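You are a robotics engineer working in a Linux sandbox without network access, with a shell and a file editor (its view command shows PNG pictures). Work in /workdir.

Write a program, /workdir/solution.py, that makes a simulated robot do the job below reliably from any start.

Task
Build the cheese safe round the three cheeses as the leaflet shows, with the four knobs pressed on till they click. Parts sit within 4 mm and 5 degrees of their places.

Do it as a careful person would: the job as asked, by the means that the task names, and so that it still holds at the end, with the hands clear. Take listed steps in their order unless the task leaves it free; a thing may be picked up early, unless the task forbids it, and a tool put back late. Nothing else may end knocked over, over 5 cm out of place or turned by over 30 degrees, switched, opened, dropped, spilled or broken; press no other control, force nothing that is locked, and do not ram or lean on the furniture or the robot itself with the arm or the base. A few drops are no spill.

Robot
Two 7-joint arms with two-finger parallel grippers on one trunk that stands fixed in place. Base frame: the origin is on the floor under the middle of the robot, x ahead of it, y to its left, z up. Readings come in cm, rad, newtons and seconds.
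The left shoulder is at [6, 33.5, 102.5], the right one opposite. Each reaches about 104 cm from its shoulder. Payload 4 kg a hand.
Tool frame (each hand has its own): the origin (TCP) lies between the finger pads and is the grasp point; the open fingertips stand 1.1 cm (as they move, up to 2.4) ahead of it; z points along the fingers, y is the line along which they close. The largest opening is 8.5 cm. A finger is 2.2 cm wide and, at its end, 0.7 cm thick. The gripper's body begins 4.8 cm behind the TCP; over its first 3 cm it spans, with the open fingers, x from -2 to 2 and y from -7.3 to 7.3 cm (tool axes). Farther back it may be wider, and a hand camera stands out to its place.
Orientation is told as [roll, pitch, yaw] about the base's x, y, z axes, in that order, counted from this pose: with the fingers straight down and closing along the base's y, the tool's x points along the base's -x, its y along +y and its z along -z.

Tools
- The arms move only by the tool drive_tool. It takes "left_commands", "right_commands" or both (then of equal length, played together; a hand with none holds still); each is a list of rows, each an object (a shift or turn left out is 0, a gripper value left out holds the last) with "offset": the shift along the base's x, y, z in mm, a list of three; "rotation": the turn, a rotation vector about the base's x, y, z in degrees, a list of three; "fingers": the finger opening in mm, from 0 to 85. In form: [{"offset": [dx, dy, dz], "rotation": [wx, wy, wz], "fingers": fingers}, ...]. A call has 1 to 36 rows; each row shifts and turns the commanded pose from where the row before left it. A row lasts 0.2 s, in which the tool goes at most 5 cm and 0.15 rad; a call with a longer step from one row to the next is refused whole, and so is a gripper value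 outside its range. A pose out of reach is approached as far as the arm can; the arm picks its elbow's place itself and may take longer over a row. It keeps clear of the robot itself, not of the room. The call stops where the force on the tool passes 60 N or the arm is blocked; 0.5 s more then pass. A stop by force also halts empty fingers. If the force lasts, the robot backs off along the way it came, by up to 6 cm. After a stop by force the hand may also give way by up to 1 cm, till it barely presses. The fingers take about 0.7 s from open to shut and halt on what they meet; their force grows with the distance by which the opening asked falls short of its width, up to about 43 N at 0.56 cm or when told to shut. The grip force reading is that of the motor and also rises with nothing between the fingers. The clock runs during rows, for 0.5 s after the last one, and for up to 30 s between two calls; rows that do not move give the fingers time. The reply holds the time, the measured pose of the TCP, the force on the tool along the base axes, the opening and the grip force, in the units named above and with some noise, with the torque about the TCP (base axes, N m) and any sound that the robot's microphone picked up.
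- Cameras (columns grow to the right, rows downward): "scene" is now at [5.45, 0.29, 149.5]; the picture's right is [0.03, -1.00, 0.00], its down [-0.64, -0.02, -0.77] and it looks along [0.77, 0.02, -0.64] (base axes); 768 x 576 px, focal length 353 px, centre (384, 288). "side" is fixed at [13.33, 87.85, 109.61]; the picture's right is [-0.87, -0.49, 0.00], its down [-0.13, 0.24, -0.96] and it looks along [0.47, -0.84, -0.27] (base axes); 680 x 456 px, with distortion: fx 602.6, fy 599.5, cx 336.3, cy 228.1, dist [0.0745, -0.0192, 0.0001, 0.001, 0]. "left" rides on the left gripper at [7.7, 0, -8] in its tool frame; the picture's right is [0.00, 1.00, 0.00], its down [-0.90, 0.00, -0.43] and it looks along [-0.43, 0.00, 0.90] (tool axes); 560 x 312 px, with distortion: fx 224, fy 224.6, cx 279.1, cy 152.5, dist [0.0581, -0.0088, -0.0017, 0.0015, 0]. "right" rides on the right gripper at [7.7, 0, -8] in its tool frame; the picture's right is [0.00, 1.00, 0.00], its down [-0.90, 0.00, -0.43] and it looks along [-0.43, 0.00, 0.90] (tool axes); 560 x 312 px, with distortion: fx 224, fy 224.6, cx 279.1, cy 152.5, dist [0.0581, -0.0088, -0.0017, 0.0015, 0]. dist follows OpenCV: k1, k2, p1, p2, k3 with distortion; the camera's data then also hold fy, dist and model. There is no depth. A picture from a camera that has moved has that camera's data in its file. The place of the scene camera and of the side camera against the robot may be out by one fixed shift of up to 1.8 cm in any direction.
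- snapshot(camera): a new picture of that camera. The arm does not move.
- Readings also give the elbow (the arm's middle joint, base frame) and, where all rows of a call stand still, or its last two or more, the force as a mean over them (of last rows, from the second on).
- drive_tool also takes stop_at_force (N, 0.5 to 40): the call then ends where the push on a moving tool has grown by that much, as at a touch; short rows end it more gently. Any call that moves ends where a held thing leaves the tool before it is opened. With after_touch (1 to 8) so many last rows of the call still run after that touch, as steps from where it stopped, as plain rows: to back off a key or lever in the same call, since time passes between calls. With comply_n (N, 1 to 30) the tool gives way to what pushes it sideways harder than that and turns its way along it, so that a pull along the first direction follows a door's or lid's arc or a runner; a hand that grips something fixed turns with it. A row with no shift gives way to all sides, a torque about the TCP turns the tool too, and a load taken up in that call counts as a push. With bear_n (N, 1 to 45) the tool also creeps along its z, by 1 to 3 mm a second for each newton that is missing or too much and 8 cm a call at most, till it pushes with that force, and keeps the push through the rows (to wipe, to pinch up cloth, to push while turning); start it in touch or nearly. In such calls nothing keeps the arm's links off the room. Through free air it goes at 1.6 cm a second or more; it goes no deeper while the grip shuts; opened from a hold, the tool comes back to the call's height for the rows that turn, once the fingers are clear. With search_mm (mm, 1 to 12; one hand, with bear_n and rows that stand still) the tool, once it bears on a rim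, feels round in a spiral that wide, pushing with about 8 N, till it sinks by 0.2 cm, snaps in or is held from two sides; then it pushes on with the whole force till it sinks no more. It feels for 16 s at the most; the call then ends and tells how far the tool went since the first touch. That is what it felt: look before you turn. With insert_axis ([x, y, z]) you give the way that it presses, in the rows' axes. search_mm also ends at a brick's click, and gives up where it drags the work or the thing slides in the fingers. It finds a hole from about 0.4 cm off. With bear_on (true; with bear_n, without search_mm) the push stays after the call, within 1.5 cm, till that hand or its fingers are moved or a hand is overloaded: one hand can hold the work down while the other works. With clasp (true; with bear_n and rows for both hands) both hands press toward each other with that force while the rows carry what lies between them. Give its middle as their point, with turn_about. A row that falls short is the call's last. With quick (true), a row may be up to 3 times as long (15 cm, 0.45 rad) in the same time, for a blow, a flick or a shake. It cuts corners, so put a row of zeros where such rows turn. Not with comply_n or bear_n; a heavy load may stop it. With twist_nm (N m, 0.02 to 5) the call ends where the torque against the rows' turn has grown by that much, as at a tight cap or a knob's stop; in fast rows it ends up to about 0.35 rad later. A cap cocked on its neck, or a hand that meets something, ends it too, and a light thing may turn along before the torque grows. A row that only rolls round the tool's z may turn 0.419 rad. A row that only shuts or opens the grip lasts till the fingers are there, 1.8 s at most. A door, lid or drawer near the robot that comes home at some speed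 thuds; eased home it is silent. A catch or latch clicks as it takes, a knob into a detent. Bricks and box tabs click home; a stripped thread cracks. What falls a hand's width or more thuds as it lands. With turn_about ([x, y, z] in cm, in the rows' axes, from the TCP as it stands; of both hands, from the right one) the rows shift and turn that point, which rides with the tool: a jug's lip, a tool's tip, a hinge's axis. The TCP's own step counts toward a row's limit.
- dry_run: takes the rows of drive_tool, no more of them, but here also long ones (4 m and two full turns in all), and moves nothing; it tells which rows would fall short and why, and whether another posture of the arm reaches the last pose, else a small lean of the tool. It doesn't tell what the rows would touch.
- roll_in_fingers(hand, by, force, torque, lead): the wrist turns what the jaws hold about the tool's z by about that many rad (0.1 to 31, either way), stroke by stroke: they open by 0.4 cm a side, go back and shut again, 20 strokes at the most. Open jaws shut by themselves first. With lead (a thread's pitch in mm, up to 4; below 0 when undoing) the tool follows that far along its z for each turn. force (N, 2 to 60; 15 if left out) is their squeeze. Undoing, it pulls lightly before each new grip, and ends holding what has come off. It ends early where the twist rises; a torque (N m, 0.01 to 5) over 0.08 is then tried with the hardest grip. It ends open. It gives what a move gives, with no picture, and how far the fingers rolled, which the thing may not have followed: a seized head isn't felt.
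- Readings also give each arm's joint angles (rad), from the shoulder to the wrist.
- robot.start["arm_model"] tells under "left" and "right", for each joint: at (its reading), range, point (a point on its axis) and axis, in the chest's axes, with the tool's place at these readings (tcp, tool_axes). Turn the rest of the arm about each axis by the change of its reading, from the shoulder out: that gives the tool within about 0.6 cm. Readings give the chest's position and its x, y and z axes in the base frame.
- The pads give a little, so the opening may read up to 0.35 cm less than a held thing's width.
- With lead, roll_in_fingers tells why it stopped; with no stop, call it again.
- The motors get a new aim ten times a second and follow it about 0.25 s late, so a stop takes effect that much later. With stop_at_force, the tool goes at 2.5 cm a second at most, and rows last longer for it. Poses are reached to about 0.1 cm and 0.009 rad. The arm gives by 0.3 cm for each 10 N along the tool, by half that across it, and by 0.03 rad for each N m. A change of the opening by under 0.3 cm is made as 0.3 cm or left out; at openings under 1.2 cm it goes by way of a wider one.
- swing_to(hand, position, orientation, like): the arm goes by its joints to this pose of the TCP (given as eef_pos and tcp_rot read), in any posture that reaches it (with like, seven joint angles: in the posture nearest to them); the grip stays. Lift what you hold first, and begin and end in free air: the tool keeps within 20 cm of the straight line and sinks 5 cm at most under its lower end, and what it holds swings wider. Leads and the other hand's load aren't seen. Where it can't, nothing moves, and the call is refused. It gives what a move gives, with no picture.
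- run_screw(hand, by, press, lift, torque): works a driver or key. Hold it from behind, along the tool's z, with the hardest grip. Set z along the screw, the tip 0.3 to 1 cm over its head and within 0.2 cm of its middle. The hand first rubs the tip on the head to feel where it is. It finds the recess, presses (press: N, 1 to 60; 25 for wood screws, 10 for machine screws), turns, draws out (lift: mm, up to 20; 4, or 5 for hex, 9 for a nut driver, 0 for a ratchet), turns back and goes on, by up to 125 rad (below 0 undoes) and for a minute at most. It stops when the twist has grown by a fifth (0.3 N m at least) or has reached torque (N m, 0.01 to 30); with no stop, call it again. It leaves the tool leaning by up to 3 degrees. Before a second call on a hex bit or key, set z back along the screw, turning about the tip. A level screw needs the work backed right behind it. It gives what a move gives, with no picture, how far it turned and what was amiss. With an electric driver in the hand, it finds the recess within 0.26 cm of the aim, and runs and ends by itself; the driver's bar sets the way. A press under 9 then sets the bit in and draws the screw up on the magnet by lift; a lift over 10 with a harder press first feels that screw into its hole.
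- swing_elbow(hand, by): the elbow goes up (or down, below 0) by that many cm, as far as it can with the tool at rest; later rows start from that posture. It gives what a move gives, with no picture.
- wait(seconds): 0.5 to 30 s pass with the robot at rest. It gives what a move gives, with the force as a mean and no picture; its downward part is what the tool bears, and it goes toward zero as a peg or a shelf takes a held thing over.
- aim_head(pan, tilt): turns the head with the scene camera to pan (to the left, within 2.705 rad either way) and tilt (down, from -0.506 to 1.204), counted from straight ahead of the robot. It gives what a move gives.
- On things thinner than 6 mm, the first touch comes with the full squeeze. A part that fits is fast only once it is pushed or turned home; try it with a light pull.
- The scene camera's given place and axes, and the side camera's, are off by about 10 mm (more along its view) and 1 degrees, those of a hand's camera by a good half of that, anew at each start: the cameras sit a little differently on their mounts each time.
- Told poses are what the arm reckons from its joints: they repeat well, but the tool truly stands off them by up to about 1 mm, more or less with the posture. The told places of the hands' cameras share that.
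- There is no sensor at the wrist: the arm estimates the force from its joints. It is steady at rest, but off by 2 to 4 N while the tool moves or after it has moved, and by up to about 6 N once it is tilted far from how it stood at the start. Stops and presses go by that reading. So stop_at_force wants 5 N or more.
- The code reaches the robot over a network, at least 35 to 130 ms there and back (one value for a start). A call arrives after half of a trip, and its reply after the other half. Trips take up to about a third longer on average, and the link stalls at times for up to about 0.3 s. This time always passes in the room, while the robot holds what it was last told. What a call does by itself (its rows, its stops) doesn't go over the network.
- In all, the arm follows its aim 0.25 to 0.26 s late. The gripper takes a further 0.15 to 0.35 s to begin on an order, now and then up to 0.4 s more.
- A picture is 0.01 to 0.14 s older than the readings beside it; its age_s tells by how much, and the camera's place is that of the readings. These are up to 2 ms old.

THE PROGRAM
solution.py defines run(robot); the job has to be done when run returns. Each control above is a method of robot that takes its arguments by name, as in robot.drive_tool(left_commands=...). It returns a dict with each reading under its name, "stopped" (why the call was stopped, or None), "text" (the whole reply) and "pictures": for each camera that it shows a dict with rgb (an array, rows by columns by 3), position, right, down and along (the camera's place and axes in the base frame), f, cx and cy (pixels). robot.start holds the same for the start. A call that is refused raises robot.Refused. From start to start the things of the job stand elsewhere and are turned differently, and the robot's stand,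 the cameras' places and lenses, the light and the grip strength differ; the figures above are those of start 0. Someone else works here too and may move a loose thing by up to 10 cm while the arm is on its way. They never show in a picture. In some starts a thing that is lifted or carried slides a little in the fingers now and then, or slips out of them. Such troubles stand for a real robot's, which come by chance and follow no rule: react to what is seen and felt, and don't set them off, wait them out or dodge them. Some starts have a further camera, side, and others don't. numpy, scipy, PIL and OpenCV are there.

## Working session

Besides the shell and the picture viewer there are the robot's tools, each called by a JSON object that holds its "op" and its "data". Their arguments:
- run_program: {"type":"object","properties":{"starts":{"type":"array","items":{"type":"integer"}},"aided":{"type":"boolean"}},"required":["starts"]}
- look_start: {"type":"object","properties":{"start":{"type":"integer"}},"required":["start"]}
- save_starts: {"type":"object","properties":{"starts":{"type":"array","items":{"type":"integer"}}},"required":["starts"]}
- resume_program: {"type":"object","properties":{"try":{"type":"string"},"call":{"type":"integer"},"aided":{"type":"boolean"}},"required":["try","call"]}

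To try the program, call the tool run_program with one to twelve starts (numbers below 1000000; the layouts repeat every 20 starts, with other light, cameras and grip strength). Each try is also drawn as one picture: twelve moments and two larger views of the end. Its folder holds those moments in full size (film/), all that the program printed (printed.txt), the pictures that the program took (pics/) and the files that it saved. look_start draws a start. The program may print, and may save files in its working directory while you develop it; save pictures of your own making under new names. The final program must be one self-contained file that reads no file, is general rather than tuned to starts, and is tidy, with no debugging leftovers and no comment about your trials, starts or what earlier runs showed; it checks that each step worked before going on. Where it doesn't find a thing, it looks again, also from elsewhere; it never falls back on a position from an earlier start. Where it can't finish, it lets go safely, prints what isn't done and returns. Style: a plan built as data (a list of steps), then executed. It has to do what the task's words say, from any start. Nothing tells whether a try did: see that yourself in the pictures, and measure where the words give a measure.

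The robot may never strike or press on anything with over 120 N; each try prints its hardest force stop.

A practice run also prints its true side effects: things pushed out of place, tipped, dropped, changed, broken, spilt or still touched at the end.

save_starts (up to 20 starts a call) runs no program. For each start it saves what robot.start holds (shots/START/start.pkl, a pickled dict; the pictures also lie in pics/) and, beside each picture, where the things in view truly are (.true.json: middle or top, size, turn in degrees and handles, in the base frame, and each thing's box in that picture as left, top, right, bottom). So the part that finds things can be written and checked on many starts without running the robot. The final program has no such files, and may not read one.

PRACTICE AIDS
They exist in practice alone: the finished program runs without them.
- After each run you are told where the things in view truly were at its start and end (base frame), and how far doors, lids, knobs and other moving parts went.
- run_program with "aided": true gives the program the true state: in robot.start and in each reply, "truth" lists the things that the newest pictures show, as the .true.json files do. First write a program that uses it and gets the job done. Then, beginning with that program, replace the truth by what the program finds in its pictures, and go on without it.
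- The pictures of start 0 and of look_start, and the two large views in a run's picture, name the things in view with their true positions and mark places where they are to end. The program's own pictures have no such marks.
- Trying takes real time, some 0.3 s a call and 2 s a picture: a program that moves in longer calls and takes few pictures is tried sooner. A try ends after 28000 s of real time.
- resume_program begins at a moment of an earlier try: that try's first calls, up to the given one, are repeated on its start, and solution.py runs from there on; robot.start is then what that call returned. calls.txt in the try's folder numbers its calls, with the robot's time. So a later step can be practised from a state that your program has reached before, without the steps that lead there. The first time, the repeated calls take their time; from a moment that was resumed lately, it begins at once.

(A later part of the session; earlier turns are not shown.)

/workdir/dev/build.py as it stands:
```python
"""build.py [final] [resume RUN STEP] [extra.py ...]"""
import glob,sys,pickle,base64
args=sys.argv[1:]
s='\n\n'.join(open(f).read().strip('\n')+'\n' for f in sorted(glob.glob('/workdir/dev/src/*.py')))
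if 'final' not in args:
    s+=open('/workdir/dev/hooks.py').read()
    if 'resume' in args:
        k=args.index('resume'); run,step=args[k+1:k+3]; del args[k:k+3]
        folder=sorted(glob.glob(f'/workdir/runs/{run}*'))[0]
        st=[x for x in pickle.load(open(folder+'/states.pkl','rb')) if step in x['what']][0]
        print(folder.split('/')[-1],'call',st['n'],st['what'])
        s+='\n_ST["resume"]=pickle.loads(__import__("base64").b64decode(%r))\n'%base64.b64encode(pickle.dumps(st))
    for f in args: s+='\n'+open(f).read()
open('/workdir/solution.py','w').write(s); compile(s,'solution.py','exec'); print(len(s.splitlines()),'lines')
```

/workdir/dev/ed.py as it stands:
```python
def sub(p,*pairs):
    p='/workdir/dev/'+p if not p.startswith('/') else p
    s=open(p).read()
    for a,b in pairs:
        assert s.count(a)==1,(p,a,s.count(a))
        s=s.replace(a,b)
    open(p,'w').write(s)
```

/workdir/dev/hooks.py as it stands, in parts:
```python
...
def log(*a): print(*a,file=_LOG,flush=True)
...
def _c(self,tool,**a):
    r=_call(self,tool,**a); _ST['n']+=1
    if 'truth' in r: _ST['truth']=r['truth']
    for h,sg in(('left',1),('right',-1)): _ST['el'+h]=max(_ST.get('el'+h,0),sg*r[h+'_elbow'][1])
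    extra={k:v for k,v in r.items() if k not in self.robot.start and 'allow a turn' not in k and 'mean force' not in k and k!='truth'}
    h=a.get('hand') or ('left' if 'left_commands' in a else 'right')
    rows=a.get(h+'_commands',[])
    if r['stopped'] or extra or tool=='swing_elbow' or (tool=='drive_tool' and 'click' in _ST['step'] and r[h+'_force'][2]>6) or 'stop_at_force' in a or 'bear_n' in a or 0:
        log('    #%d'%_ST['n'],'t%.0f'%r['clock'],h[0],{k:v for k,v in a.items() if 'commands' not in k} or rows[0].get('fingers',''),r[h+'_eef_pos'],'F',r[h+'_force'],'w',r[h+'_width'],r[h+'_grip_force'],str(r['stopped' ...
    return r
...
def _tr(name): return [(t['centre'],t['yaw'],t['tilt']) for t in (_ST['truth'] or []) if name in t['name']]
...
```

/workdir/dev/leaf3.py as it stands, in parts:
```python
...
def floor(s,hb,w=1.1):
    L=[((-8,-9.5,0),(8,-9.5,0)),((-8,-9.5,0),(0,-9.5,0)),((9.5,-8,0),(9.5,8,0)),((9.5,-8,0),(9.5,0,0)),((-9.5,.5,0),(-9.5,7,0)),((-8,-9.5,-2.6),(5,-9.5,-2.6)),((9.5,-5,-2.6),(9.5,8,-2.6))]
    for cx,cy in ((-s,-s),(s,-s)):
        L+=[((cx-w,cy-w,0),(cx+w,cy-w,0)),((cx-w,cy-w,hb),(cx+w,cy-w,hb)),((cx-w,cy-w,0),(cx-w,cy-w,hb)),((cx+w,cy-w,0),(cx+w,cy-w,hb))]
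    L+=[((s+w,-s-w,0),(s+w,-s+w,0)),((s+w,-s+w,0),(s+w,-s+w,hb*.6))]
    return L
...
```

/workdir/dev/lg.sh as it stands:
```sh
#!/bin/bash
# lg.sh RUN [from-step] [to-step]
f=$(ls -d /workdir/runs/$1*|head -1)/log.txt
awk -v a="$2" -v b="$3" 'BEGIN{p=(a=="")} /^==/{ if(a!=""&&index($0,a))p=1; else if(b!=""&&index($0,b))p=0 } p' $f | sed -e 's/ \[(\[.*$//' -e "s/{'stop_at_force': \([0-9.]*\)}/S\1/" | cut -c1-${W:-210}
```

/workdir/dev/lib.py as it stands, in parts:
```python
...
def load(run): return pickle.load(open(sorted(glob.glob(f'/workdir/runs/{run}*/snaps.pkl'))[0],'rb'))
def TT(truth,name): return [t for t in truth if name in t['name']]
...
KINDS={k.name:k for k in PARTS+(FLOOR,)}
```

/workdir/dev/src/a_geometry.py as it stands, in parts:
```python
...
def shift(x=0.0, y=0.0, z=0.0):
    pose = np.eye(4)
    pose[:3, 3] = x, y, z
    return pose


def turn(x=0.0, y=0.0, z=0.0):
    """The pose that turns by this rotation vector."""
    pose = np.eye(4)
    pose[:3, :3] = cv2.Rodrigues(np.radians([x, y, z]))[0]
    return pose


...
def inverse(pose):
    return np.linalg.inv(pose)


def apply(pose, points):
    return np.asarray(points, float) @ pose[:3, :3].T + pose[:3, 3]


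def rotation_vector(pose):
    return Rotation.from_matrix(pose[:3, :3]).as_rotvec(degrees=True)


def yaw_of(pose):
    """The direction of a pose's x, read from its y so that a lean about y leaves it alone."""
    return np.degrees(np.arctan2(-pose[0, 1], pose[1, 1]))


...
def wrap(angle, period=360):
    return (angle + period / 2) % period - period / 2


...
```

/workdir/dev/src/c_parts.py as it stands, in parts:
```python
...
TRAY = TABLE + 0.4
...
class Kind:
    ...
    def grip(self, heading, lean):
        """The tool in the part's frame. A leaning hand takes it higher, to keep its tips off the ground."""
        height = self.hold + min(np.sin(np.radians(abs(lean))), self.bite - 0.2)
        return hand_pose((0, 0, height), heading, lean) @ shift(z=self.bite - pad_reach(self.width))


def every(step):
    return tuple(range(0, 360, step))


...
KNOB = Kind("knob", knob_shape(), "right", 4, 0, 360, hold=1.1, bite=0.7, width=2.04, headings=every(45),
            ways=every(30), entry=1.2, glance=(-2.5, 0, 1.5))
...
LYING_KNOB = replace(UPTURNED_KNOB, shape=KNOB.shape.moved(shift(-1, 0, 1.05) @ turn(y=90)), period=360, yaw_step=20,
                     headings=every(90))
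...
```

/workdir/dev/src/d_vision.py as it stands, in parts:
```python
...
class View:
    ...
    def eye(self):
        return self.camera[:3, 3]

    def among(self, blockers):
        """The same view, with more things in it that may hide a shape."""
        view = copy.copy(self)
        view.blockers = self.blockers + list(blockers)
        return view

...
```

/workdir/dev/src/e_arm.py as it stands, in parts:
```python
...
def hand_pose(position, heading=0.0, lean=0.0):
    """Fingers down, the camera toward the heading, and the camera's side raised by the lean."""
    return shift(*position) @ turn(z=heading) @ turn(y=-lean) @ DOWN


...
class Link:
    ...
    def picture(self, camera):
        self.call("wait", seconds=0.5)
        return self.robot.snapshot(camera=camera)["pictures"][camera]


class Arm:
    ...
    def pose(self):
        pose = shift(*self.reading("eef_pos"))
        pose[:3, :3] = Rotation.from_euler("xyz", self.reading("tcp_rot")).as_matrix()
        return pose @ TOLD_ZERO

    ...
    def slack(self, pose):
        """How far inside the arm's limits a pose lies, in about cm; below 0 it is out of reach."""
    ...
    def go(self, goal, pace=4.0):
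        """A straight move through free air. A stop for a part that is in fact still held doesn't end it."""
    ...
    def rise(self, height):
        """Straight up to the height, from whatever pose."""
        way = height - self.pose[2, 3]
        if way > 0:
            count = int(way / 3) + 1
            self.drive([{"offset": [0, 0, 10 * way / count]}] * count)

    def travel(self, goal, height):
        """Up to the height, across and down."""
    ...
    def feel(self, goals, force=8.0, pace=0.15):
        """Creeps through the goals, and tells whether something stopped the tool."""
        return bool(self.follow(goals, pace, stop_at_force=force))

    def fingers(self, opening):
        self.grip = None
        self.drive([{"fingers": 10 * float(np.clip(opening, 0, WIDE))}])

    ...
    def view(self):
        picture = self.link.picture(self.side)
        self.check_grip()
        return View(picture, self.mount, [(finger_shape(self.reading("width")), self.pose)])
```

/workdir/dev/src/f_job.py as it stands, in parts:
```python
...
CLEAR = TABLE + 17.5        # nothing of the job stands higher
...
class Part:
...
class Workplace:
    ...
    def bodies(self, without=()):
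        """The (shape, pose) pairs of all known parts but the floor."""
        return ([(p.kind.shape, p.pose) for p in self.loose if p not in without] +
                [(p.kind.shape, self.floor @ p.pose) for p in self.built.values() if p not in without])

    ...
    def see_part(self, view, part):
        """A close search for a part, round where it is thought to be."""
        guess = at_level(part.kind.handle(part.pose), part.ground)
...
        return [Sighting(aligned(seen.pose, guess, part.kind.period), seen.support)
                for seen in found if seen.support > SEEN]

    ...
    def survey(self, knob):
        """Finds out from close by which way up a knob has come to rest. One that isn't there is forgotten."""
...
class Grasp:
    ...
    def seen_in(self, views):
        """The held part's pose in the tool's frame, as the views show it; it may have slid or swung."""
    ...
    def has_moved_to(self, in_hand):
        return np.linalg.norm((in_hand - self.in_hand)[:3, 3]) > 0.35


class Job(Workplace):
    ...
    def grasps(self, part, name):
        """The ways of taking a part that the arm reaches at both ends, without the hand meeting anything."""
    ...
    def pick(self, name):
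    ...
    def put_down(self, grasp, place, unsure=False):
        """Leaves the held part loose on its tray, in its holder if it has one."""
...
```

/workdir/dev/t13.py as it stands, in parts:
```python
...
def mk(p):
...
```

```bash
            headings=(90, 270), stands=2.5, entry=11.2, glance=(0, 3.5, 2), wobble=4)
''','''PANEL = Kind("panel", pane_shape(9.8, "ivory", 0.05), "right", 3, 180, 3, hold=9.2, bite=0.7, width=0.48,
             headings=(90, 270), pitches=(0, 3, -3, 6, -6, 9, -9), swings=(-21, -17, -13, -9, 9, 13, 17, 21),
             ways=(0, 180), play=1.2, stands=2.5, entry=10.0, glance=(0, 3.5, 3), wobble=2)
DOOR = replace(PANEL, name="door", shape=pane_shape(13.4, "green", 0.8), count=1, hold=12.7, bite=0.8, ways=(0,),
               play=1.8, entry=11.2, glance=(0, 3.5, 2), wobble=4)
'''))
sub('src/d_vision.py',('''def detect(view, kind, centre, radius, count=1, guesses=()):
    """Searches, fits and ranks: the best distinct sightings of a kind of part."""
    poses = [*guesses, *search(view, kind.shape, np.asarray(centre, float), radius, kind.attitudes(), 8 * count + 12)]
''','''def detect(view, kind, centre, radius, count=1, guesses=(), attitudes=None):
    """Searches, fits and ranks: the best distinct sightings of a kind of part."""
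    attitudes = attitudes or kind.attitudes()
    poses = [*guesses, *search(view, kind.shape, np.asarray(centre, float), radius, attitudes, 8 * count + 12)]
'''))
sub('src/e_arm.py',('''    def within_reach(self''','''    def sticks_out(self, pose):
        """How far the wrist stands out to the side, where a wall may be, beyond both the tool and a safe span."""
        wrist = self.posture(pose)[0]
        return self.outward * wrist[1] - max(20, self.outward * (pose[1, 3] - self.shoulder[1]) + 1)

    def within_reach(self'''))
sub('src/a_geometry.py',('''def lean_of(pose):
    """How far a pose's x is raised."""
    return np.degrees(np.arctan2(pose[2, 0], abs(pose[2, 2])))


''',''))
sub('src/f_job.py',('''        radius, attitudes = 1.8, [turn(z=yaw_of(guess))] if part.kind.fallen else part.kind.attitudes()
        found = detect(view, part.kind, guess[:3, 3], radius, 1, [guess], attitudes)
''','''        attitudes = [turn(z=yaw_of(guess))] if part.kind.fallen else None
        found = detect(view, part.kind, guess[:3, 3], 1.8, 1, [guess], attitudes)
'''))
sub('hooks.py',
("def ps(T):","def tilt_of(pose): return np.degrees(np.arccos(np.clip(abs(pose[2, 2]), 0, 1)))\ndef ps(T):"),
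("lambda s,r,side: log('  stock'","lambda s,r,side,*a: log('  stock'"),
('''def _held(s,r,view,kind,ih,*a,**k):
    _SN[-1]['held']=(kind.name,ih,r); log('  p%d'%_ST['pic'],'held',six(inverse(ih)@r),'%.2f'%_ST['fits'][0].support,'%.2f'%max(x.support for x in _ST['fits']))
_wrap(Job,'see_held',_held)''','''def _held(s,r,views):
    _SN[-1]['held']=(s.kind.name,s.in_hand,r); _SN[-1]['grasp']=(s.as_taken,_caller())
    pads=shift(z=pad_reach(s.kind.width)-s.kind.bite)
    log('  p%d'%_ST['pic'],'held',six(inverse(pads)@r@inverse(s.in_hand)@pads),'%.2f'%_ST['fits'][0].support,'%.2f'%max(x.support for x in _ST['fits']),*(['2VIEWS'] if len(views)>1 else []),*(['entered'] if _caller()==['lower'] else []))
_wrap(Grasp,'seen_in',_held)
_wrap(Job,'survey',lambda s,r,k: log('  p%d'%_ST['pic'],'SURVEY',[({UPTURNED_KNOB:'upturned',LYING_KNOB:'lying',KNOB:'upright'}.get(p.kind),ps(p.pose)) for p in s.loose[-1:]],_tr('knob')))
_wrap(Job,'put_down',lambda s,r,g,place,**k: log('  PUTDOWN',ps(place)))
_wrap(Job,'pull_floor',lambda s,r,way: log('  pulled',way,ps(s.floor)))'''),
("'straddle','seek')","'straddle','lower','survey')"),
("*a)\n    if len(views)>1: log('  p%d'%_ST['pic'],'twoview',six(inverse(a[1])@r.pose@inverse(poses[0])@a[1] if a[1:] else inverse(poses[0])@r.pose),'%.2f'%r.support,ps(r.pose))",
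 "*a)\n    if len(views)>1: log('  p%d'%_ST['pic'],'twoview' if _caller()!=['survey'] else 'hypo',six(inverse(a[1])@r.pose@inverse(poses[0])@a[1] if a[1:] else inverse(poses[0])@r.pose),'%.2f'%r.support,ps(r.pose),*(['last %.2f'%_fit(views[-1:],shape,r.pose,a[0]/3).support] if a[1:] else []))"))
sub('lib.py',("def load(run)","def tilt_of(pose): return np.degrees(np.arccos(np.clip(abs(pose[2, 2]), 0, 1)))\ndef load(run)"))
E
python3 dev/build.py; cat dev/t13.py | head -30; cat dev/bench.py | head -60
```

```text
1790 lines
import sys,time; sys.path.insert(0,'/workdir/dev')
from lib import *
class J(Job):
    def __init__(s,p):
        s.floor=p['floor']; s.loose=[Part(KINDS[n],T) for n,T in p['loose']]; s.built={k:Part(KINDS[n],T) for k,(n,T) in enumerate(p['built'])}
def mk(p):
    T=toolpose(p); return J(p),View(p,None if p['mount'] is None or np.allclose(p['mount'],np.eye(4)) else p['mount'],[(finger_shape(p['last'][p['cam']+'_width']),T)]),T
def ps(T): return '(%.2f %.2f %.2f y%.1f t%.1f)'%(*T[:3,3],yaw_of(T),tilt_of(T))
if __name__=='__main__':
  S=load('024_start3'); ims=[]
  for k in (36,37,38):
    p=S[k]; j,v,T=mk(p); bl=[(SHAPES[p['held'][0]],T@p['held'][2])] if 'held' in p else []
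    print(k,ps(j.floor),TT(p['truth'],'floor')[0]['centre'],TT(p['truth'],'floor')[0]['yaw'])
    for r in (0,1):
        j.floor=p['floor']; t=time.time(); j.see_safe(v,r,bl); print(r,ps(j.floor),time.time()-t)
        if k>36: ims.append(overlay(v,[(FLOOR.shape,j.floor)]+[(q.kind.shape,j.floor@q.pose) for q in j.frame()],sc=1.7,label='%d r%d'%(k,r)))
  mont(ims,2,'/workdir/view/a.png')
"""benchmark of recognise on recorded approach / stock pictures"""
import sys,time,re; sys.path.insert(0,'/workdir/dev')
from t13 import *
from multiprocessing import Pool
def cases(runs):
    out=[]
    for r in runs:
      for d in sorted(glob.glob(f'/workdir/runs/{r}*')):
        for l in open(d+'/log.txt'):
            m=re.match(r'\s+p(\d+) (?:recognise|near) (\w+)',l)
            if m: out.append((d.split('/')[-1],int(m[1]),m[2]))
    return out
_C={}
def get(run,k):
    if run not in _C: _C.clear(); _C[run]=pickle.load(open(f'/workdir/runs/{run}/snaps.pkl','rb'))
    return _C[run][k],_C[run]
def err(kind,pose,T):
    top=(0,0,kind.hold); d=apply(pose,top)-apply(T,top); per=180 if kind is GOUDA else kind.period
    return np.linalg.norm(d[:2]),abs(wrap(yaw_of(pose)-yaw_of(T),per)) if per else 0
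def one(c):
    run,k,name=c; p,S=get(run,k); kind=KINDS[name]; j,v,T=mk(p)
    if not p['truth']: return None
    tr=[P for n,P in truthposes(p['truth']) if n==name and P[2,3]<74.8]
    if not tr: return None
    t=time.time(); mine=[q for q in j.loose if q.kind is kind]
    if mine:
        part=min(mine,key=lambda q:apart(q.pose,T@shift(z=8))); tr=[min(tr,key=lambda P:apart(P,part.pose))]
        found=APPROACH(j,v,part); mode='near'
    else:
        j.loose=[q for q in j.loose]; ctr=apply(v.camera,(0,0,30))
        found=j.recognise(v,kind,ctr,24); mode='far'
    t=time.time()-t; res=[]
    for P in tr:
        s=min(found,key=lambda s:apart(s.pose,P),default=None)
        e=err(kind,s.pose,P) if s else (9,0)
        bad=e[0]>0.4 or e[1]>5
        ts=''
        if bad:
            f=judge(v.among(j.bodies([part] if mine else [])),kind,P)
            ts='true %.2f'%f.support
        res.append((run,k,name,mode,bad,e,s.support if s else 0,ts,t))
    return res
def APPROACH(j,v,part): return j.see_part(v.among(j.bodies([part])),part)
if __name__=='__main__':
    kinds=sys.argv[1].split(','); C=[c for c in cases(sys.argv[2:]) if kinds==['all'] or c[2] in kinds]
    with Pool(2) as P: R=[x for r in P.map(one,C,8) if r for x in r]
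    for x in R:
        if x[4]: print(x[0],x[1],x[2],x[3],'err %.2f %.0f sup %.2f'%(*x[5],x[6]),x[7])
    for name in KINDS:
        for mode in('near','far'):
            X=[x for x in R if x[2]==name and x[3]==mode]; G=[x for x in X if not x[4]]
            if G: print(name,mode,len(X),'bad',len(X)-len(G),'sup min %.2f med %.2f'%(min(x[6] for x in G),np.median([x[6] for x in G])),'err med %.2f max %.2f yaw max %.1f'%(np.median([x[5][0] for x in G]),max(x[5][0] for x in G),max(x[5][1] for x in G)),'t %.1f'%np.mean([x[8] for x in X]))
```

```bash
cd /workdir && cat > dev/t23.py <<'E'
"""bench of seen_in on recorded held pictures"""
import sys,time; sys.path.insert(0,'/workdir/dev')
from t13 import *
from multiprocessing import Pool
def one(f):
    S=pickle.load(open(f,'rb')); out=[]
    for k,p in enumerate(S):
        if 'held' not in p or not p['truth'] or 'held' in S[k-1]: continue
        name,ih,r=p['held']; K=KINDS[name]; j,v,T=mk(p); mid=(0,0,K.shape.height/2)
        c=TT(p['truth'],name)
        if not c: continue
        t=min(c,key=lambda t:np.linalg.norm(np.array(t['centre'])-apply(T@ih,mid))); tr=apply(inverse(T),t['centre'])
        if np.linalg.norm(tr-apply(ih,mid))>4 or t['tilt']>30: continue
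        g=Grasp('',Part(K,np.eye(4)),None,None,in_hand=ih,as_taken=ih); t0=time.time(); r=g.seen_in([v])
        out.append((f.split('/')[-2],k,name,g.has_moved_to(r),tr-apply(ih,mid),tr-apply(r,mid),rotation_vector(r@inverse(ih))[1],time.time()-t0))
    return out
if __name__=='__main__':
    F=[f for r in sys.argv[1:] for f in sorted(glob.glob(f'/workdir/runs/{r}*/snaps.pkl'))]
    with Pool(2) as P: R=[x for r in P.map(one,F) for x in r]
    for x in R:
        if x[3] or abs(x[5]).max()>0.28: print(*x[:4],'slide',x[4].round(2),'err',x[5].round(2),'%.1f'%x[6])
    for n in KINDS:
        X=[x for x in R if x[2]==n]
        if X: print(n,len(X),'moved',sum(x[3] for x in X),'rms',np.sqrt(np.mean([x[5]**2 for x in X],0)).round(2),'t %.1f'%np.mean([x[7] for x in X]))
E
OMP_NUM_THREADS=1 python3 dev/t23.py 029 030
```

```text
029_start0 32 post True slide [ 0.24 -0.07  0.16] err [ 0.17 -0.03 -0.28] 0.5
029_start17 65 panel True slide [-0.02  0.02  0.46] err [-0.03  0.05  0.09] -0.1
029_start4 80 door True slide [ 0.05 -0.01  0.49] err [ 0.06 -0.05 -0.49] 0.3
030_start12 32 post True slide [ 0.16 -0.03  1.44] err [ 0.23  0.   -0.09] 0.3
030_start13 81 door False slide [ 0.19  0.05 -0.61] err [ 0.05 -0.01 -0.47] 0.6
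030_start14 64 panel False slide [ 0.07 -0.01  0.14] err [ 0.07 -0.02  0.32] 0.0
030_start15 78 door False slide [-0.08  0.03  0.23] err [-0.04  0.07  0.3 ] 0.1
030_start18 78 door True slide [-0.11  0.01  0.05] err [-0.04 -0.01 -0.6 ] 0.1
030_start6 30 post True slide [ 0.03 -0.02  1.77] err [ 0.25 -0.05 -0.2 ] 1.3
030_start6 79 door True slide [-0.8   0.01  0.2 ] err [-0.04  0.03  0.18] 0.7
030_start6 84 knob True slide [0.   0.01 1.08] err [-0.04  0.03  0.01] -0.0
030_start7 64 panel True slide [-0.02 -0.    0.08] err [-0.85 -0.02  0.06] -0.0
030_start9 68 panel False slide [-0.06  0.02  0.63] err [-0.08  0.04  0.6 ] 0.3
030_start9 83 door False slide [-0.    0.03  0.56] err [ 0.07 -0.01  0.52] -0.9
030_start9 94 knob True slide [ 0.03 -0.03  0.83] err [ 0.12 -0.06 -0.23] -0.0
post 60 moved 3 rms [0.16 0.05 0.11] t 0.5
knob 37 moved 2 rms [0.1  0.07 0.1 ] t 0.1
door 15 moved 3 rms [0.06 0.04 0.29] t 0.1
panel 45 moved 2 rms [0.15 0.06 0.13] t 0.1
roof 14 moved 0 rms [0.09 0.08 0.04] t 0.2
gouda 15 moved 0 rms [0.12 0.06 0.05] t 0.0
camembert 15 moved 0 rms [0.12 0.09 0.05] t 0.0
wedge 15 moved 0 rms [0.09 0.07 0.05] t 0.0
```

```bash
cd /workdir && cat > dev/x_tip.py <<'E'
# practice only: tips knobs over on purpose, so that standing them up can be tried
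_fasten=Job.fasten
def _tipover(job,name,heading,twice=False,away=(0,0)):
    K=replace(KNOB,leans=(-30,),hold=1.05)
    arm=job.arms['right']
    part=min((p for p in job.loose if p.kind is KNOB),key=lambda p:p.pose[1,3])
    arm.fingers(3.8); arm.travel(shift(z=7)@hand_pose(apply(part.pose,(0,0,2.7)),0),CLEAR+2)
    part.pose=job.see_part(arm.view().among(job.bodies([part])),part)[0].pose
    mid=apply(part.pose,(0,0,1.05))
    for rep in range(1+twice):
        hs=[h for h in (yaw_of(job.floor)+d for d in (0,20,-20,40,-40,70,-70,100,-100)) if arm.slack(shift(*mid[:2],TRAY)@K.grip(h,-30))>1]
        h=hs[0] if rep==0 else heading
        take=shift(*mid[:2],TRAY)@K.grip(h,-30)
        arm.fingers(3.8); arm.travel(shift(z=4)@take,CLEAR); arm.feel([take],12,0.4); arm.take(2.04); arm.go(shift(z=4)@take,1)
        put=shift(*(mid[:2]+away),TRAY+1.45)@turn(z=heading)@turn(y=-72)@shift(z=-1.05)@K.grip(0,-30)
        log('  tipping slack %.1f %.1f'%(arm.slack(take),arm.slack(put)))
        arm.travel(shift(z=4)@put,CLEAR); arm.feel([put],8,0.3); arm.fingers(3); arm.go(shift(z=4)@put,1); mid[:2]+=away; away=(0,0)
    arm.rise(CLEAR+3); job.loose.remove(part); job.knob_fell=True; job.vacant[KNOB]=part.pose
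def fasten(job,name):
    t=_TIPS.pop(name,None)
    if t: _tipover(job,name,*t); job.link.picture('right'); log('  TIPPED',_tr('knob'))
    _fasten(job,name)
Job.fasten=fasten
E
echo "_TIPS={'back left knob':(0,),'back right knob':(70,),'front left knob':(-60,False,(1,0)),'front right knob':(20,True)}" > dev/x_par.py
python3 dev/build.py resume 030_start14 "back left knob" dev/x_tip.py dev/x_par.py
```

```text
030_start14 call 598 press on the back left knob
1818 lines
```

{"op": "resume_program", "data": {"try": "030_start14", "call": 598, "aided": true}}

```text
start 14: the program ran to its end; ended at 881 s after 80 calls; force stops 0; side effects: none; picture: runs/031_start14/film.png
truly, at the start (base frame, cm): cheese safe floor middle [54.2, -5.8, 75.3], turned -79.0 degrees; grooved post middle [45.4, -28.5, 81.4], turned -99.0 degrees; grooved post middle [44.6, -33.6, 81.4], turned -9.0 degrees; grooved post middle [43.8, -38.7, 81.4], turned -99.0 degrees; grooved post middle [43.0, -43.9, 81.4], turned -9.0 degrees; gauze panel middle [50.2, -37.1, 79.3], turned -99.0 degrees; gauze panel middle [54.2, -37.8, 79.3], turned -99.0 degrees; gauze panel middle [58.1, -38.4, 79.3], turned -99.0 degrees; sliding gauze door middle [62.4, -39.1, 81.1], turned -99.0 degrees; small camembert middle [40.2, 34.3, 75.7], turned 10.0 degrees; blue cheese wedge middle [41.5, 26.7, 76.0], turned 10.0 degrees; waxed gouda block middle [42.7, 19.9, 75.7], turned 10.0 degrees; cheese safe roof middle [56.9, 29.8, 76.5], turned -80.0 degrees; brass knob middle [39.3, -27.5, 75.4], turned -99.0 degrees; brass knob middle [38.5, -32.6, 75.4], turned -99.0 degrees; brass knob middle [37.7, -37.8, 75.4], turned -99.0 degrees
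truly, at the end (base frame, cm): cheese safe floor middle [54.2, -5.8, 75.3], turned -79.0 degrees; grooved post middle [60.0, 2.6, 81.9], turned 10.0 degrees; grooved post middle [45.8, -0.1, 81.9], turned 101.0 degrees; grooved post middle [62.7, -11.5, 81.9], turned -79.0 degrees; grooved post middle [48.5, -14.2, 81.9], turned -169.0 degrees; gauze panel middle [52.9, 1.3, 81.5], turned -169.0 degrees; gauze panel middle [61.3, -4.5, 81.5], turned -79.0 degrees; gauze panel middle [55.6, -12.8, 81.5], turned -169.0 degrees; sliding gauze door middle [47.1, -7.1, 83.3], turned -79.0 degrees; small camembert middle [56.1, -2.6, 77.9], turned 20.0 degrees; blue cheese wedge middle [57.2, -8.7, 78.2], turned 11.0 degrees; waxed gouda block middle [50.8, -6.3, 77.9], turned 100.0 degrees; cheese safe roof middle [54.2, -5.8, 88.7], turned -79.0 degrees; brass knob middle [60.5, 3.3, 88.9], turned -89.0 degrees; brass knob middle [38.6, -32.6, 75.4], turned -99.0 degrees; brass knob middle [37.8, -37.8, 75.4], turned -99.0 degrees
EXC IndexError('list index out of range') press on the back right knob
```

```bash
cd /workdir && W=230 dev/lg.sh 031 | head -60
```

```text
== press on the back left knob  (call 598, 412 s real)
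    #609 t795 r S12 [37.65, -42.7, 77.36] F [-1.8, 1.1, -1.0] w 3.76 0.0  
    squeeze #613 0.000 -> w 2.04 F 25.8 [37.66, -42.71, 77.39]
  tipping slack 12.8 -13.3
    #618 t808 r {'hand': 'right', 'by': 2.6891960486155995} [46.32, -46.31, 91.51] F [-0.3, 0.2, -1.9] w 2.04 26.0  
    #619 t810 r  [44.16, -45.64, 89.5] F [0.5, -0.2, -2.4] w 2.04 25.9  {'right hand out of reach, approached as far as the arm can': 'row 1 (row 1: joint 4 at its end (1 is at the shoulder); short by 0.9 cm and 0.0 rad)'}
  TROUBLE Trouble('the right arm fell 12.4 cm short (out of reach)')
== press on the back left knob  (call 621, 430 s real)
  choose (39.25 -27.34 74.34 y-0.0 t0.0) pick h45 lean 0 pitch 0 -> h55 cost 0.0
    #622 t814 r 38.4 [44.19, -45.63, 89.52] F [0.8, -0.3, -2.0] w 3.8 0.1  {'heard': 'thud'}
    #624 t817 r {'hand': 'right', 'by': 1.5713864411096665} [45.14, -45.96, 93.5] F [0.8, 0.3, -1.3] w 3.8 0.0  
    #626 t823 r {'hand': 'right', 'by': 8.695194966371162} [40.27, -30.71, 93.56] F [-1.1, -0.8, -2.4] w 3.8 0.0  
  p1 near knob [0.15 -0.17 -0.03 | 0.0 0.0 0.0] 0.75 (39.40 -27.51 74.31 y-0.0 t0.0)
    #632 t829 r S12 [39.45, -27.47, 77.01] F [-0.7, -0.1, -0.9] w 3.8 0.0  
  p2 twoview [0.01 0.01 0.04 | 0.0 0.0 0.0] 0.83 (39.41 -27.50 74.36 y-0.0 t0.0) last 0.82
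    squeeze #639 0.000 -> w 2.08 F 25.9 [39.35, -27.49, 77.05]
  p3 held [0.00 -0.08 0.05 | -0.0 0.0 -0.0] 0.80 0.80
  p3 safe True (54.17 -5.74 74.00 y10.5 t0.0) 0.68 0.67 0.67 0.67 0.67
    #648 t847 r S8 [60.5, 3.31, 91.22] F [-0.9, -0.5, -0.8] w 2.08 25.9  
    #649 t849 r S8 [60.44, 3.28, 90.59] F [-1.3, 0.1, -0.3] w 2.08 25.7  
  p4 safe True (54.12 -5.75 74.00 y10.5 t0.0) 0.79 0.79 0.79 0.79 0.79
  p4 inspect [0.13 0.01 -0.09 | 0.0 0.0 0.0] 0.60
    #664 t865 r  [60.39, 3.38, 92.24] F [0.5, 0.9, 13.1] w 0.0 16.0  {'heard': 'snap'}
  p5 safe True (54.20 -5.72 74.00 y10.6 t0.0) 0.85 0.85 0.85 0.85 0.85
  p5 inspect [-0.03 -0.02 -0.10 | 0.0 0.0 -0.0] 0.57
== press on the back right knob  (call 672, 469 s real)
Traceback (most recent call last):
  File "solution.py", line 1788, in run
    try: _run(robot)
         ~~~~^^^^^^^
  File "solution.py", line 1678, in run
    trouble = carry_out(job, step)
  File "solution.py", line 1668, in carry_out
    step.action(job, *step.arguments)
    ~~~~~~~~~~~^^^^^^^^^^^^^^^^^^^^^^
  File "solution.py", line 1782, in act
    try: return getattr(Job,st.action.__name__)(job,*a)
                ~~~~~~~~~~~~~~~~~~~~~~~~~~~~~~~^^^^^^^^
  File "solution.py", line 1814, in fasten
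    if t: _tipover(job,name,*t); job.link.picture('right'); log('  TIPPED',_tr('knob'))
          ~~~~~~~~^^^^^^^^^^^^^
  File "solution.py", line 1801, in _tipover
    part.pose=job.see_part(arm.view().among(job.bodies([part])),part)[0].pose
              ~~~~~~~~~~~~~~~~~~~~~~~~~~~~~~~~~~~~~~~~~~~~~~~~~~~~~~~^^^
IndexError: list index out of range

elbows 34.92 56.19 calls 678 real 472
```

```bash
cd /workdir && cat > dev/x_tip.py <<'E'
# practice only: tips knobs over on purpose, so that standing them up can be tried
_fasten=Job.fasten
def _tipover(job,name,heading,twice=False,away=(0,0)):
    part=min((p for p in job.loose if p.kind is KNOB),key=lambda p:p.pose[1,3]); home=part.pose
    ch=Job.choose; de=Job.destinations
    def dest(self,p,n):
        spot=inverse(self.floor)@shift(*(home[:2,3]+away),TRAY)
        return [(spot@turn(z=w)@shift(z=1.35)@turn(y=-72*sg)@shift(z=-1.05),abs(wrap(w-heading))/5) for w in every(15) for sg in ((1,) if p.kind is LYING_KNOB else (1,))]
    Job.destinations=dest
    for rep in range(1+twice):
        if rep==0: part.kind=replace(KNOB,leans=(-30,42),hold=1.05,fallen=True)
        else:
            part=job.loose[-1]; job.survey(part); part=job.loose[-1]
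            part.pose=part.pose@turn(z=180)   # so that it goes over on its head
        Job.choose=lambda s,n: next(s.grasps(part,n))
        job.pick(name); g=job.held; job.put_down(g,job.floor@g.seat)
    Job.choose=ch; Job.destinations=de
    job.arms['right'].rise(CLEAR+3); job.loose.pop(); job.knob_fell=True; job.vacant[KNOB]=home
def fasten(job,name):
    t=_TIPS.pop(name,None)
    if t: _tipover(job,name,*t); job.link.picture('right'); log('  TIPPED',_tr('knob'))
    _fasten(job,name)
Job.fasten=fasten
E
echo "_TIPS={'back left knob':(0,),'back right knob':(90,),'front left knob':(-60,False,(0.5,0)),'front right knob':(20,True)}" > dev/x_par.py
python3 dev/build.py resume 030_start14 "back left knob" dev/x_tip.py dev/x_par.py
```

```text
030_start14 call 598 press on the back left knob
1818 lines
```

{"op": "resume_program", "data": {"try": "030_start14", "call": 598, "aided": true}}

```text
start 14: the program ran to its end; ended at 1188 s after 333 calls; force stops 0; side effects: none; picture: runs/032_start14/film.png
truly, at the start (base frame, cm): cheese safe floor middle [54.2, -5.8, 75.3], turned -79.0 degrees; grooved post middle [45.4, -28.5, 81.4], turned -99.0 degrees; grooved post middle [44.6, -33.6, 81.4], turned -9.0 degrees; grooved post middle [43.8, -38.7, 81.4], turned -99.0 degrees; grooved post middle [43.0, -43.9, 81.4], turned -9.0 degrees; gauze panel middle [50.2, -37.1, 79.3], turned -99.0 degrees; gauze panel middle [54.2, -37.8, 79.3], turned -99.0 degrees; gauze panel middle [58.1, -38.4, 79.3], turned -99.0 degrees; sliding gauze door middle [62.4, -39.1, 81.1], turned -99.0 degrees; small camembert middle [40.2, 34.3, 75.7], turned 10.0 degrees; blue cheese wedge middle [41.5, 26.7, 76.0], turned 10.0 degrees; waxed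 gouda block middle [42.7, 19.9, 75.7], turned 10.0 degrees; cheese safe roof middle [56.9, 29.8, 76.5], turned -80.0 degrees; brass knob middle [39.3, -27.5, 75.4], turned -99.0 degrees; brass knob middle [38.5, -32.6, 75.4], turned -99.0 degrees; brass knob middle [37.7, -37.8, 75.4], turned -99.0 degrees
truly, at the end (base frame, cm): cheese safe floor middle [54.2, -5.8, 75.3], turned -79.0 degrees; grooved post middle [60.0, 2.6, 81.9], turned 10.0 degrees; grooved post middle [45.8, -0.1, 82.0], turned 101.0 degrees; grooved post middle [62.7, -11.5, 81.9], turned -79.0 degrees; grooved post middle [48.5, -14.2, 81.9], turned -169.0 degrees; gauze panel middle [52.9, 1.3, 81.5], turned -169.0 degrees; gauze panel middle [61.3, -4.5, 81.5], turned -79.0 degrees; gauze panel middle [55.5, -12.9, 81.5], turned -169.0 degrees; sliding gauze door middle [47.1, -7.1, 83.3], turned -79.0 degrees; small camembert middle [56.1, -2.6, 77.9], turned 20.0 degrees; blue cheese wedge middle [57.2, -8.7, 78.2], turned 11.0 degrees; waxed gouda block middle [50.8, -6.3, 77.9], turned 100.0 degrees; cheese safe roof middle [54.3, -5.8, 88.7], turned -79.0 degrees; brass knob middle [60.5, 3.3, 88.9], turned -89.0 degrees; brass knob middle [63.4, -12.0, 88.9], turned -89.0 degrees; brass knob middle [37.7, -37.9, 75.4], turned -32.0 degrees
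EXC ValueError('min() iterable argument is empty') press on the front left knob
```

```bash
cd /workdir && W=200 dev/lg.sh 032 | grep -v "'by'\|squeeze\| safe \| S8 \| S12 " | head -90
```

```text
== press on the back left knob  (call 598, 0 s real)
  p0 near knob [0.11 -0.16 -0.09 | 0.0 0.0 0.0] 0.84 (36.83 -42.90 74.27 y-0.0 t0.0)
  p1 twoview [0.12 0.03 0.18 | 0.0 0.0 0.0] 0.74 (36.95 -42.87 74.45 y-0.0 t0.0) last 0.86
  PUTDOWN (36.98 -43.70 75.43 y-75.0 t72.0)
  TIPPED
  p3 hints [[37.0, -42.0], [40.0, -27.0], [39.0, -37.0], [39.0, -32.0], [46.0, -5.0]]
  p4 recognise knob ['38,-38:0.74', '37,-43:0.74', '39,-33:0.73', '39,-28:0.43']
  p5 recognise knob ['37,-43:0.74', '38,-38:0.71', '39,-33:0.75', '40,-27:0.76']
  p6 recognise knob ['38,-39:0.59', '38,-33:0.44']
  p7 recognise knob ['36,-43:0.69', '39,-27:0.70']
  stock ['knob(38.64 -32.57 75.48 y-0.0', 'knob(36.64 -42.81 75.49 y-0.0', 'knob(37.81 -37.67 75.47 y-0.0', 'knob(39.44 -27.49 75.45 y-0.0']
  p10 hypo [-0.04 -0.03 -0.27 | 0.0 0.0 0.0] 0.73 (38.59 -32.60 74.13 y-0.0 t0.0)
  p10 hypo [0.32 0.33 -0.01 | 0.0 0.0 130.6] 0.54 (38.32 -32.90 74.39 y-49.4 t0.0)
  p10 hypo [-0.05 -0.04 -0.07 | 0.0 0.0 0.0] 0.75 (38.59 -32.61 74.33 y-0.0 t0.0)
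  p10 SURVEY [('upright', '(38.59 -32.61 74.33 y-0.0 t0.0)')]
  p13 hypo [-0.03 0.13 -0.04 | 0.0 0.0 0.0] 0.56 (36.61 -42.68 74.36 y-0.0 t0.0)
  p13 hypo [0.06 -0.12 -0.11 | 0.0 0.0 -79.2] 0.75 (36.58 -42.70 74.29 y100.8 t0.0)
  p13 hypo [-0.07 0.14 -0.08 | 0.0 0.0 0.0] 0.52 (36.57 -42.68 74.32 y-0.0 t0.0)
  p13 SURVEY [('lying', '(36.58 -42.70 74.29 y100.8 t0.0)')]
  p16 hypo [-0.03 -0.06 -0.33 | 0.0 0.0 0.0] 0.78 (37.78 -37.73 74.07 y-0.0 t0.0)
  p16 hypo [0.07 0.39 -0.24 | 0.0 0.0 166.9] 0.54 (37.74 -38.06 74.16 y-13.1 t0.0)
  p16 hypo [-0.03 -0.06 -0.11 | 0.0 0.0 0.0] 0.78 (37.77 -37.73 74.29 y-0.0 t0.0)
  p16 SURVEY [('upright', '(37.77 -37.73 74.29 y-0.0 t0.0)')]
  p19 hypo [0.00 0.00 -0.28 | 0.0 0.0 0.0] 0.76 (39.44 -27.49 74.12 y-0.0 t0.0)
  p19 hypo [0.17 -0.04 -1.12 | -0.0 -0.0 -132.4] 0.50 (39.26 -27.45 73.28 y47.6 t0.0)
  p19 hypo [-0.01 0.00 -0.06 | 0.0 0.0 0.0] 0.75 (39.42 -27.49 74.34 y-0.0 t0.0)
  p19 SURVEY [('upright', '(39.42 -27.49 74.34 y-0.0 t0.0)')]
  choose (39.42 -27.49 74.34 y-0.0 t0.0) pick h45 lean 0 pitch 0 -> h55 cost 0.0
  p20 near knob [-0.04 0.02 -0.05 | 0.0 0.0 0.0] 0.74 (39.38 -27.47 74.28 y-0.0 t0.0)
  p21 twoview [0.05 0.00 0.10 | 0.0 0.0 0.0] 0.76 (39.43 -27.47 74.39 y-0.0 t0.0) last 0.82
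  p22 held [-0.03 -0.06 0.04 | -0.0 0.0 -0.0] 0.83 0.83
  p23 inspect [0.01 -0.03 -0.12 | 0.0 0.0 0.0] 0.57
    #773 t999 r  [60.43, 3.32, 92.23] F [-1.0, 0.4, 14.2] w 0.0 16.3  {'heard': 'snap'}
  p24 inspect [-0.01 -0.11 -0.14 | 0.0 0.0 0.0] 0.55
== press on the back right knob  (call 781, 129 s real)
  p25 near knob [-0.14 -0.01 -0.04 | 0.0 0.0 0.0] 0.83 (37.64 -37.74 74.25 y-0.0 t0.0)
  p26 twoview [0.12 0.00 0.18 | 0.0 0.0 0.0] 0.76 (37.76 -37.74 74.43 y-0.0 t0.0) last 0.89
  PUTDOWN (38.27 -36.87 75.43 y60.0 t72.0)
  TIPPED
  p28 hints [[37.0, -42.0], [39.0, -37.0], [74.0, 4.0], [39.0, -32.0], [76.0, 5.0]]
  p29 recognise knob ['37,-43:0.80', '38,-38:0.73', '39,-33:0.72']
  p30 recognise knob ['37,-43:0.69', '39,-33:0.68', '38,-38:0.65']
  stock ['knob(36.63 -42.82 75.49 y-0.0', 'knob(38.63 -32.53 75.48 y-0.0', 'knob(37.77 -37.75 75.53 y-0.0']
  p33 hypo [-0.04 0.14 -0.00 | 0.0 0.0 0.0] 0.54 (36.60 -42.68 74.40 y-0.0 t0.0)
  p33 hypo [0.05 -0.14 -0.17 | 0.0 0.0 -78.2] 0.82 (36.58 -42.68 74.23 y101.8 t0.0)
  p33 hypo [-0.01 0.13 0.14 | 0.0 0.0 0.0] 0.50 (36.63 -42.70 74.54 y-0.0 t0.0)
  p33 SURVEY [('lying', '(36.58 -42.68 74.23 y101.8 t0.0)')]
  p36 hypo [-0.04 -0.08 -0.27 | 0.0 0.0 0.0] 0.73 (38.59 -32.61 74.13 y-0.0 t0.0)
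  p36 hypo [0.23 0.02 -1.06 | -0.0 -0.0 -134.5] 0.51 (38.40 -32.55 73.34 y45.5 t0.0)
  p36 hypo [-0.05 -0.08 -0.06 | 0.0 0.0 0.0] 0.73 (38.58 -32.62 74.34 y-0.0 t0.0)
  p36 SURVEY [('upright', '(38.58 -32.62 74.34 y-0.0 t0.0)')]
  p39 hypo [-0.07 -0.16 -0.42 | 0.0 0.0 0.0] 0.55 (37.70 -37.92 73.98 y-0.0 t0.0)
  p39 hypo [0.06 0.09 -0.22 | 0.0 0.0 58.5] 0.71 (37.71 -37.85 74.18 y-121.5 t0.0)
  p39 hypo [0.02 -0.04 0.18 | 0.0 0.0 0.0] 0.44 (37.80 -37.79 74.58 y-0.0 t0.0)
  p39 SURVEY [('lying', '(37.71 -37.85 74.18 y-121.5 t0.0)')]
  choose (38.58 -32.62 74.34 y-0.0 t0.0) pick h135 lean 0 pitch 0 -> h146 cost 0.0
  p40 near knob [0.08 -0.07 -0.06 | 0.0 0.0 0.0] 0.63 (38.66 -32.69 74.28 y-0.0 t0.0)
  p41 twoview [0.02 -0.00 0.02 | 0.0 0.0 0.0] 0.79 (38.67 -32.69 74.31 y-0.0 t0.0) last 0.84
  p42 held [-0.02 -0.01 -0.00 | -0.0 -0.0 0.0] 0.87 0.87
  p43 inspect [-0.02 0.07 -0.10 | 0.0 0.0 -0.0] 0.72
    #923 t1180 r  [63.46, -12.03, 92.25] F [-0.8, -1.8, 14.7] w 0.0 15.8  {'heard': 'snap'}
  p44 inspect [0.07 0.01 0.02 | 0.0 0.0 0.0] 0.75
== press on the front left knob  (call 931, 234 s real)
Traceback (most recent call last):
  File "solution.py", line 1788, in run
    try: _run(robot)
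         ~~~~^^^^^^^
  File "solution.py", line 1678, in run
    trouble = carry_out(job, step)
  File "solution.py", line 1668, in carry_out
    step.action(job, *step.arguments)
    ~~~~~~~~~~~^^^^^^^^^^^^^^^^^^^^^^
  File "solution.py", line 1782, in act
    try: return getattr(Job,st.action.__name__)(job,*a)
                ~~~~~~~~~~~~~~~~~~~~~~~~~~~~~~~^^^^^^^^
  File "solution.py", line 1814, in fasten
    if t: _tipover(job,name,*t); job.link.picture('right'); log('  TIPPED',_tr('knob'))
          ~~~~~~~~^^^^^^^^^^^^^
  File "solution.py", line 1797, in _tipover
    part=min((p for p in job.loose if p.kind is KNOB),key=lambda p:p.pose[1,3]); home=part.pose
ValueError: min() iterable argument is empty

elbows 34.93 65.02 calls 931 real 234
```

```bash
cd /workdir && python3 - <<'E'
import sys; sys.path.insert(0,'/workdir/dev')
from ed import sub
sub('x_tip.py',('''    t=_TIPS.pop(name,None)
    if t: _tipover(job,name,*t); job.link.picture('right'); log('  TIPPED',_tr('knob'))
''','''    for t in _TIPS.pop(name,()): _tipover(job,name,*t); job.link.picture('right'); log('  TIPPED',_tr('knob'))
'''),("job.loose.pop(); job.knob_fell","job.loose[-1].unsure=True; job.knob_fell"))
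sub('hooks.py',("    for h,sg in(('left',1),('right',-1)): _ST['el'+h]=max(_ST.get('el'+h,0),sg*r[h+'_elbow'][1])",
"""    for h,sg in(('left',1),('right',-1)):
        if sg*r[h+'_elbow'][1]>max(59,_ST.get('el'+h,0)+1): log('    ELBOW #%d'%_ST['n'],tool,r[h+'_elbow'],r[h+'_eef_pos'],np.degrees(r[h+'_tcp_rot']).round(),np.round(r[h+'_joint angles'],1))
        _ST['el'+h]=max(_ST.get('el'+h,0),sg*r[h+'_elbow'][1])"""))
E
echo "_TIPS={'back left knob':[(0,),(90,),(-150,False,(0.5,0)),(20,True)]}" > dev/x_par.py
python3 dev/build.py resume 030_start14 "back left knob" dev/x_tip.py dev/x_par.py
```

```text
030_start14 call 598 press on the back left knob
1819 lines
```

{"op": "resume_program", "data": {"try": "030_start14", "call": 598}}

```text
start 14: the program ran to its end; ended at 1117 s after 267 calls; force stops 0; side effects: none; picture: runs/033_start14/film.png
truly, at the start (base frame, cm): cheese safe floor middle [54.2, -5.8, 75.3], turned -79.0 degrees; grooved post middle [45.4, -28.5, 81.4], turned -99.0 degrees; grooved post middle [44.6, -33.6, 81.4], turned -9.0 degrees; grooved post middle [43.8, -38.7, 81.4], turned -99.0 degrees; grooved post middle [43.0, -43.9, 81.4], turned -9.0 degrees; gauze panel middle [50.2, -37.1, 79.3], turned -99.0 degrees; gauze panel middle [54.2, -37.8, 79.3], turned -99.0 degrees; gauze panel middle [58.1, -38.4, 79.3], turned -99.0 degrees; sliding gauze door middle [62.4, -39.1, 81.1], turned -99.0 degrees; small camembert middle [40.2, 34.3, 75.7], turned 10.0 degrees; blue cheese wedge middle [41.5, 26.7, 76.0], turned 10.0 degrees; waxed gouda block middle [42.7, 19.9, 75.7], turned 10.0 degrees; cheese safe roof middle [56.9, 29.8, 76.5], turned -80.0 degrees; brass knob middle [39.3, -27.5,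 75.4], turned -99.0 degrees; brass knob middle [38.5, -32.6, 75.4], turned -99.0 degrees; brass knob middle [37.7, -37.8, 75.4], turned -99.0 degrees
truly, at the end (base frame, cm): cheese safe floor middle [54.2, -5.8, 75.3], turned -79.0 degrees; grooved post middle [60.0, 2.6, 81.9], turned 11.0 degrees; grooved post middle [45.8, -0.1, 81.9], turned 101.0 degrees; grooved post middle [62.7, -11.5, 81.9], turned -80.0 degrees; grooved post middle [48.5, -14.3, 81.9], turned -169.0 degrees; gauze panel middle [52.8, 1.3, 81.5], turned -169.0 degrees; gauze panel middle [61.3, -4.5, 81.5], turned -79.0 degrees; gauze panel middle [55.5, -12.9, 81.5], turned -169.0 degrees; sliding gauze door middle [47.1, -7.1, 83.3], turned -79.0 degrees; small camembert middle [56.1, -2.6, 77.9], turned 20.0 degrees; blue cheese wedge middle [57.2, -8.7, 78.2], turned 11.0 degrees; waxed gouda block middle [50.8, -6.3, 77.9], turned 100.0 degrees; cheese safe roof middle [54.2, -5.9, 88.7], turned -79.0 degrees; brass knob middle [39.2, -27.5, 75.4], turned -16.0 degrees; brass knob middle [38.9, -32.1, 75.4], turned 133.0 degrees; brass knob middle [37.5, -37.8, 75.4], turned -29.0 degrees
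Stopped: the fingers met something on their way to the knob. Not done: press on the back left knob; press on the back right knob; press on the front left knob; press on the front right knob; take the hands clear
```

```bash
cd /workdir && W=200 dev/lg.sh 033 | grep -v "'by'\|squeeze\| safe \| S8 \| S12 \|recognise" | awk '/hypo/{h=h" "$10"/"$13; next} /SURVEY/{print $0,h; h=""; next} {print}' | head -100
```

```text
== press on the back left knob  (call 598, 0 s real)
  p0 near knob [0.10 -0.15 -0.10 | 0.0 0.0 0.0] 0.80 (36.82 -42.89 74.26 y-0.0 t0.0)
  p1 twoview [0.10 0.02 0.16 | 0.0 0.0 0.0] 0.75 (36.92 -42.87 74.42 y-0.0 t0.0) last 0.87
  PUTDOWN (36.98 -43.70 75.43 y-75.0 t72.0)
  TIPPED []
  p5 SURVEY [('lying', '(36.55 -42.64 74.28 y104.9 t0.0)')] []  0.53/74.36 0.75/74.28 0.49/74.52
  p6 near knob [0.07 -0.14 -0.09 | 0.0 0.0 0.0] 0.86 (37.63 -37.74 74.26 y-0.0 t0.0)
  p7 twoview [0.13 0.01 0.18 | 0.0 0.0 0.0] 0.77 (37.76 -37.73 74.44 y-0.0 t0.0) last 0.83
  PUTDOWN (38.06 -36.74 75.43 y60.0 t72.0)
  TIPPED []
  p11 SURVEY [('lying', '(37.48 -37.69 74.25 y-119.5 t0.0)')] []  0.50/74.38 0.69/74.25 0.56/74.55
  p12 near knob [-0.06 -0.09 -0.12 | 0.0 0.0 0.0] 0.88 (38.48 -32.59 74.28 y-0.0 t0.0)
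  p13 twoview [0.09 0.00 0.12 | 0.0 0.0 0.0] 0.80 (38.57 -32.59 74.41 y-0.0 t0.0) last 0.84
  PUTDOWN (38.34 -33.21 75.43 y-135.0 t72.0)
  TIPPED []
  p17 SURVEY [('upright', '(38.88 -32.08 74.54 y-0.0 t0.0)')] []  0.61/74.30 0.53/74.25 0.61/74.54
  p18 near knob [0.06 -0.14 -0.05 | 0.0 0.0 0.0] 0.86 (39.31 -27.48 74.29 y-0.0 t0.0)
  p19 twoview [0.08 0.01 0.12 | 0.0 0.0 0.0] 0.78 (39.40 -27.47 74.41 y-0.0 t0.0) last 0.86
    ELBOW #771 drive_tool [25.29, -60.0, 128.3] [38.92, -28.81, 77.12] [   0.   42. -105.] [-0.9  0.9 -0.6  2.3 -0.9  0.4  2.7]
  PUTDOWN (39.51 -26.38 75.43 y75.0 t72.0)
  p22 SURVEY [('lying', '(39.19 -27.43 74.19 y-105.1 t0.0)')] []  0.52/74.04 0.73/74.19 0.50/74.52
  p23 near knob [0.04 -0.02 0.09 | 0.0 0.0 -1.7] 0.86 (39.23 -27.39 74.28 y73.2 t0.0)
  TROUBLE Trouble('the fingers met something on their way to the knob')
== press on the back left knob  (call 806, 149 s real)
  p24 near knob [-0.00 0.02 0.02 | 0.0 0.0 0.5] 0.87 (39.20 -27.39 74.29 y73.7 t0.0)
  TROUBLE Trouble('the fingers met something on their way to the knob')
== press on the back left knob  (call 817, 157 s real)
  p25 near knob [-0.01 -0.00 -0.01 | 0.0 0.0 -0.6] 0.85 (39.20 -27.40 74.28 y73.0 t0.0)
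  TROUBLE Trouble('the fingers met something on their way to the knob')
== press on the back left knob  (call 829, 166 s real)
  p26 near knob [-0.00 -0.01 -0.00 | 0.0 0.0 0.3] 0.86 (39.22 -27.41 74.28 y73.3 t0.0)
  TROUBLE Trouble('the fingers met something on their way to the knob')
== press on the back left knob  (call 840, 174 s real)
  p27 near knob [0.01 0.03 0.01 | 0.0 0.0 0.1] 0.87 (39.19 -27.39 74.29 y73.4 t0.0)
  TROUBLE Trouble('the fingers met something on their way to the knob')
== press on the back left knob  (call 851, 182 s real)
  p28 near knob [0.01 -0.01 -0.00 | 0.0 0.0 0.4] 0.86 (39.21 -27.39 74.29 y73.8 t0.0)
  TROUBLE Trouble('the fingers met something on their way to the knob')
elbows 34.92 60.0 calls 865 real 191
```

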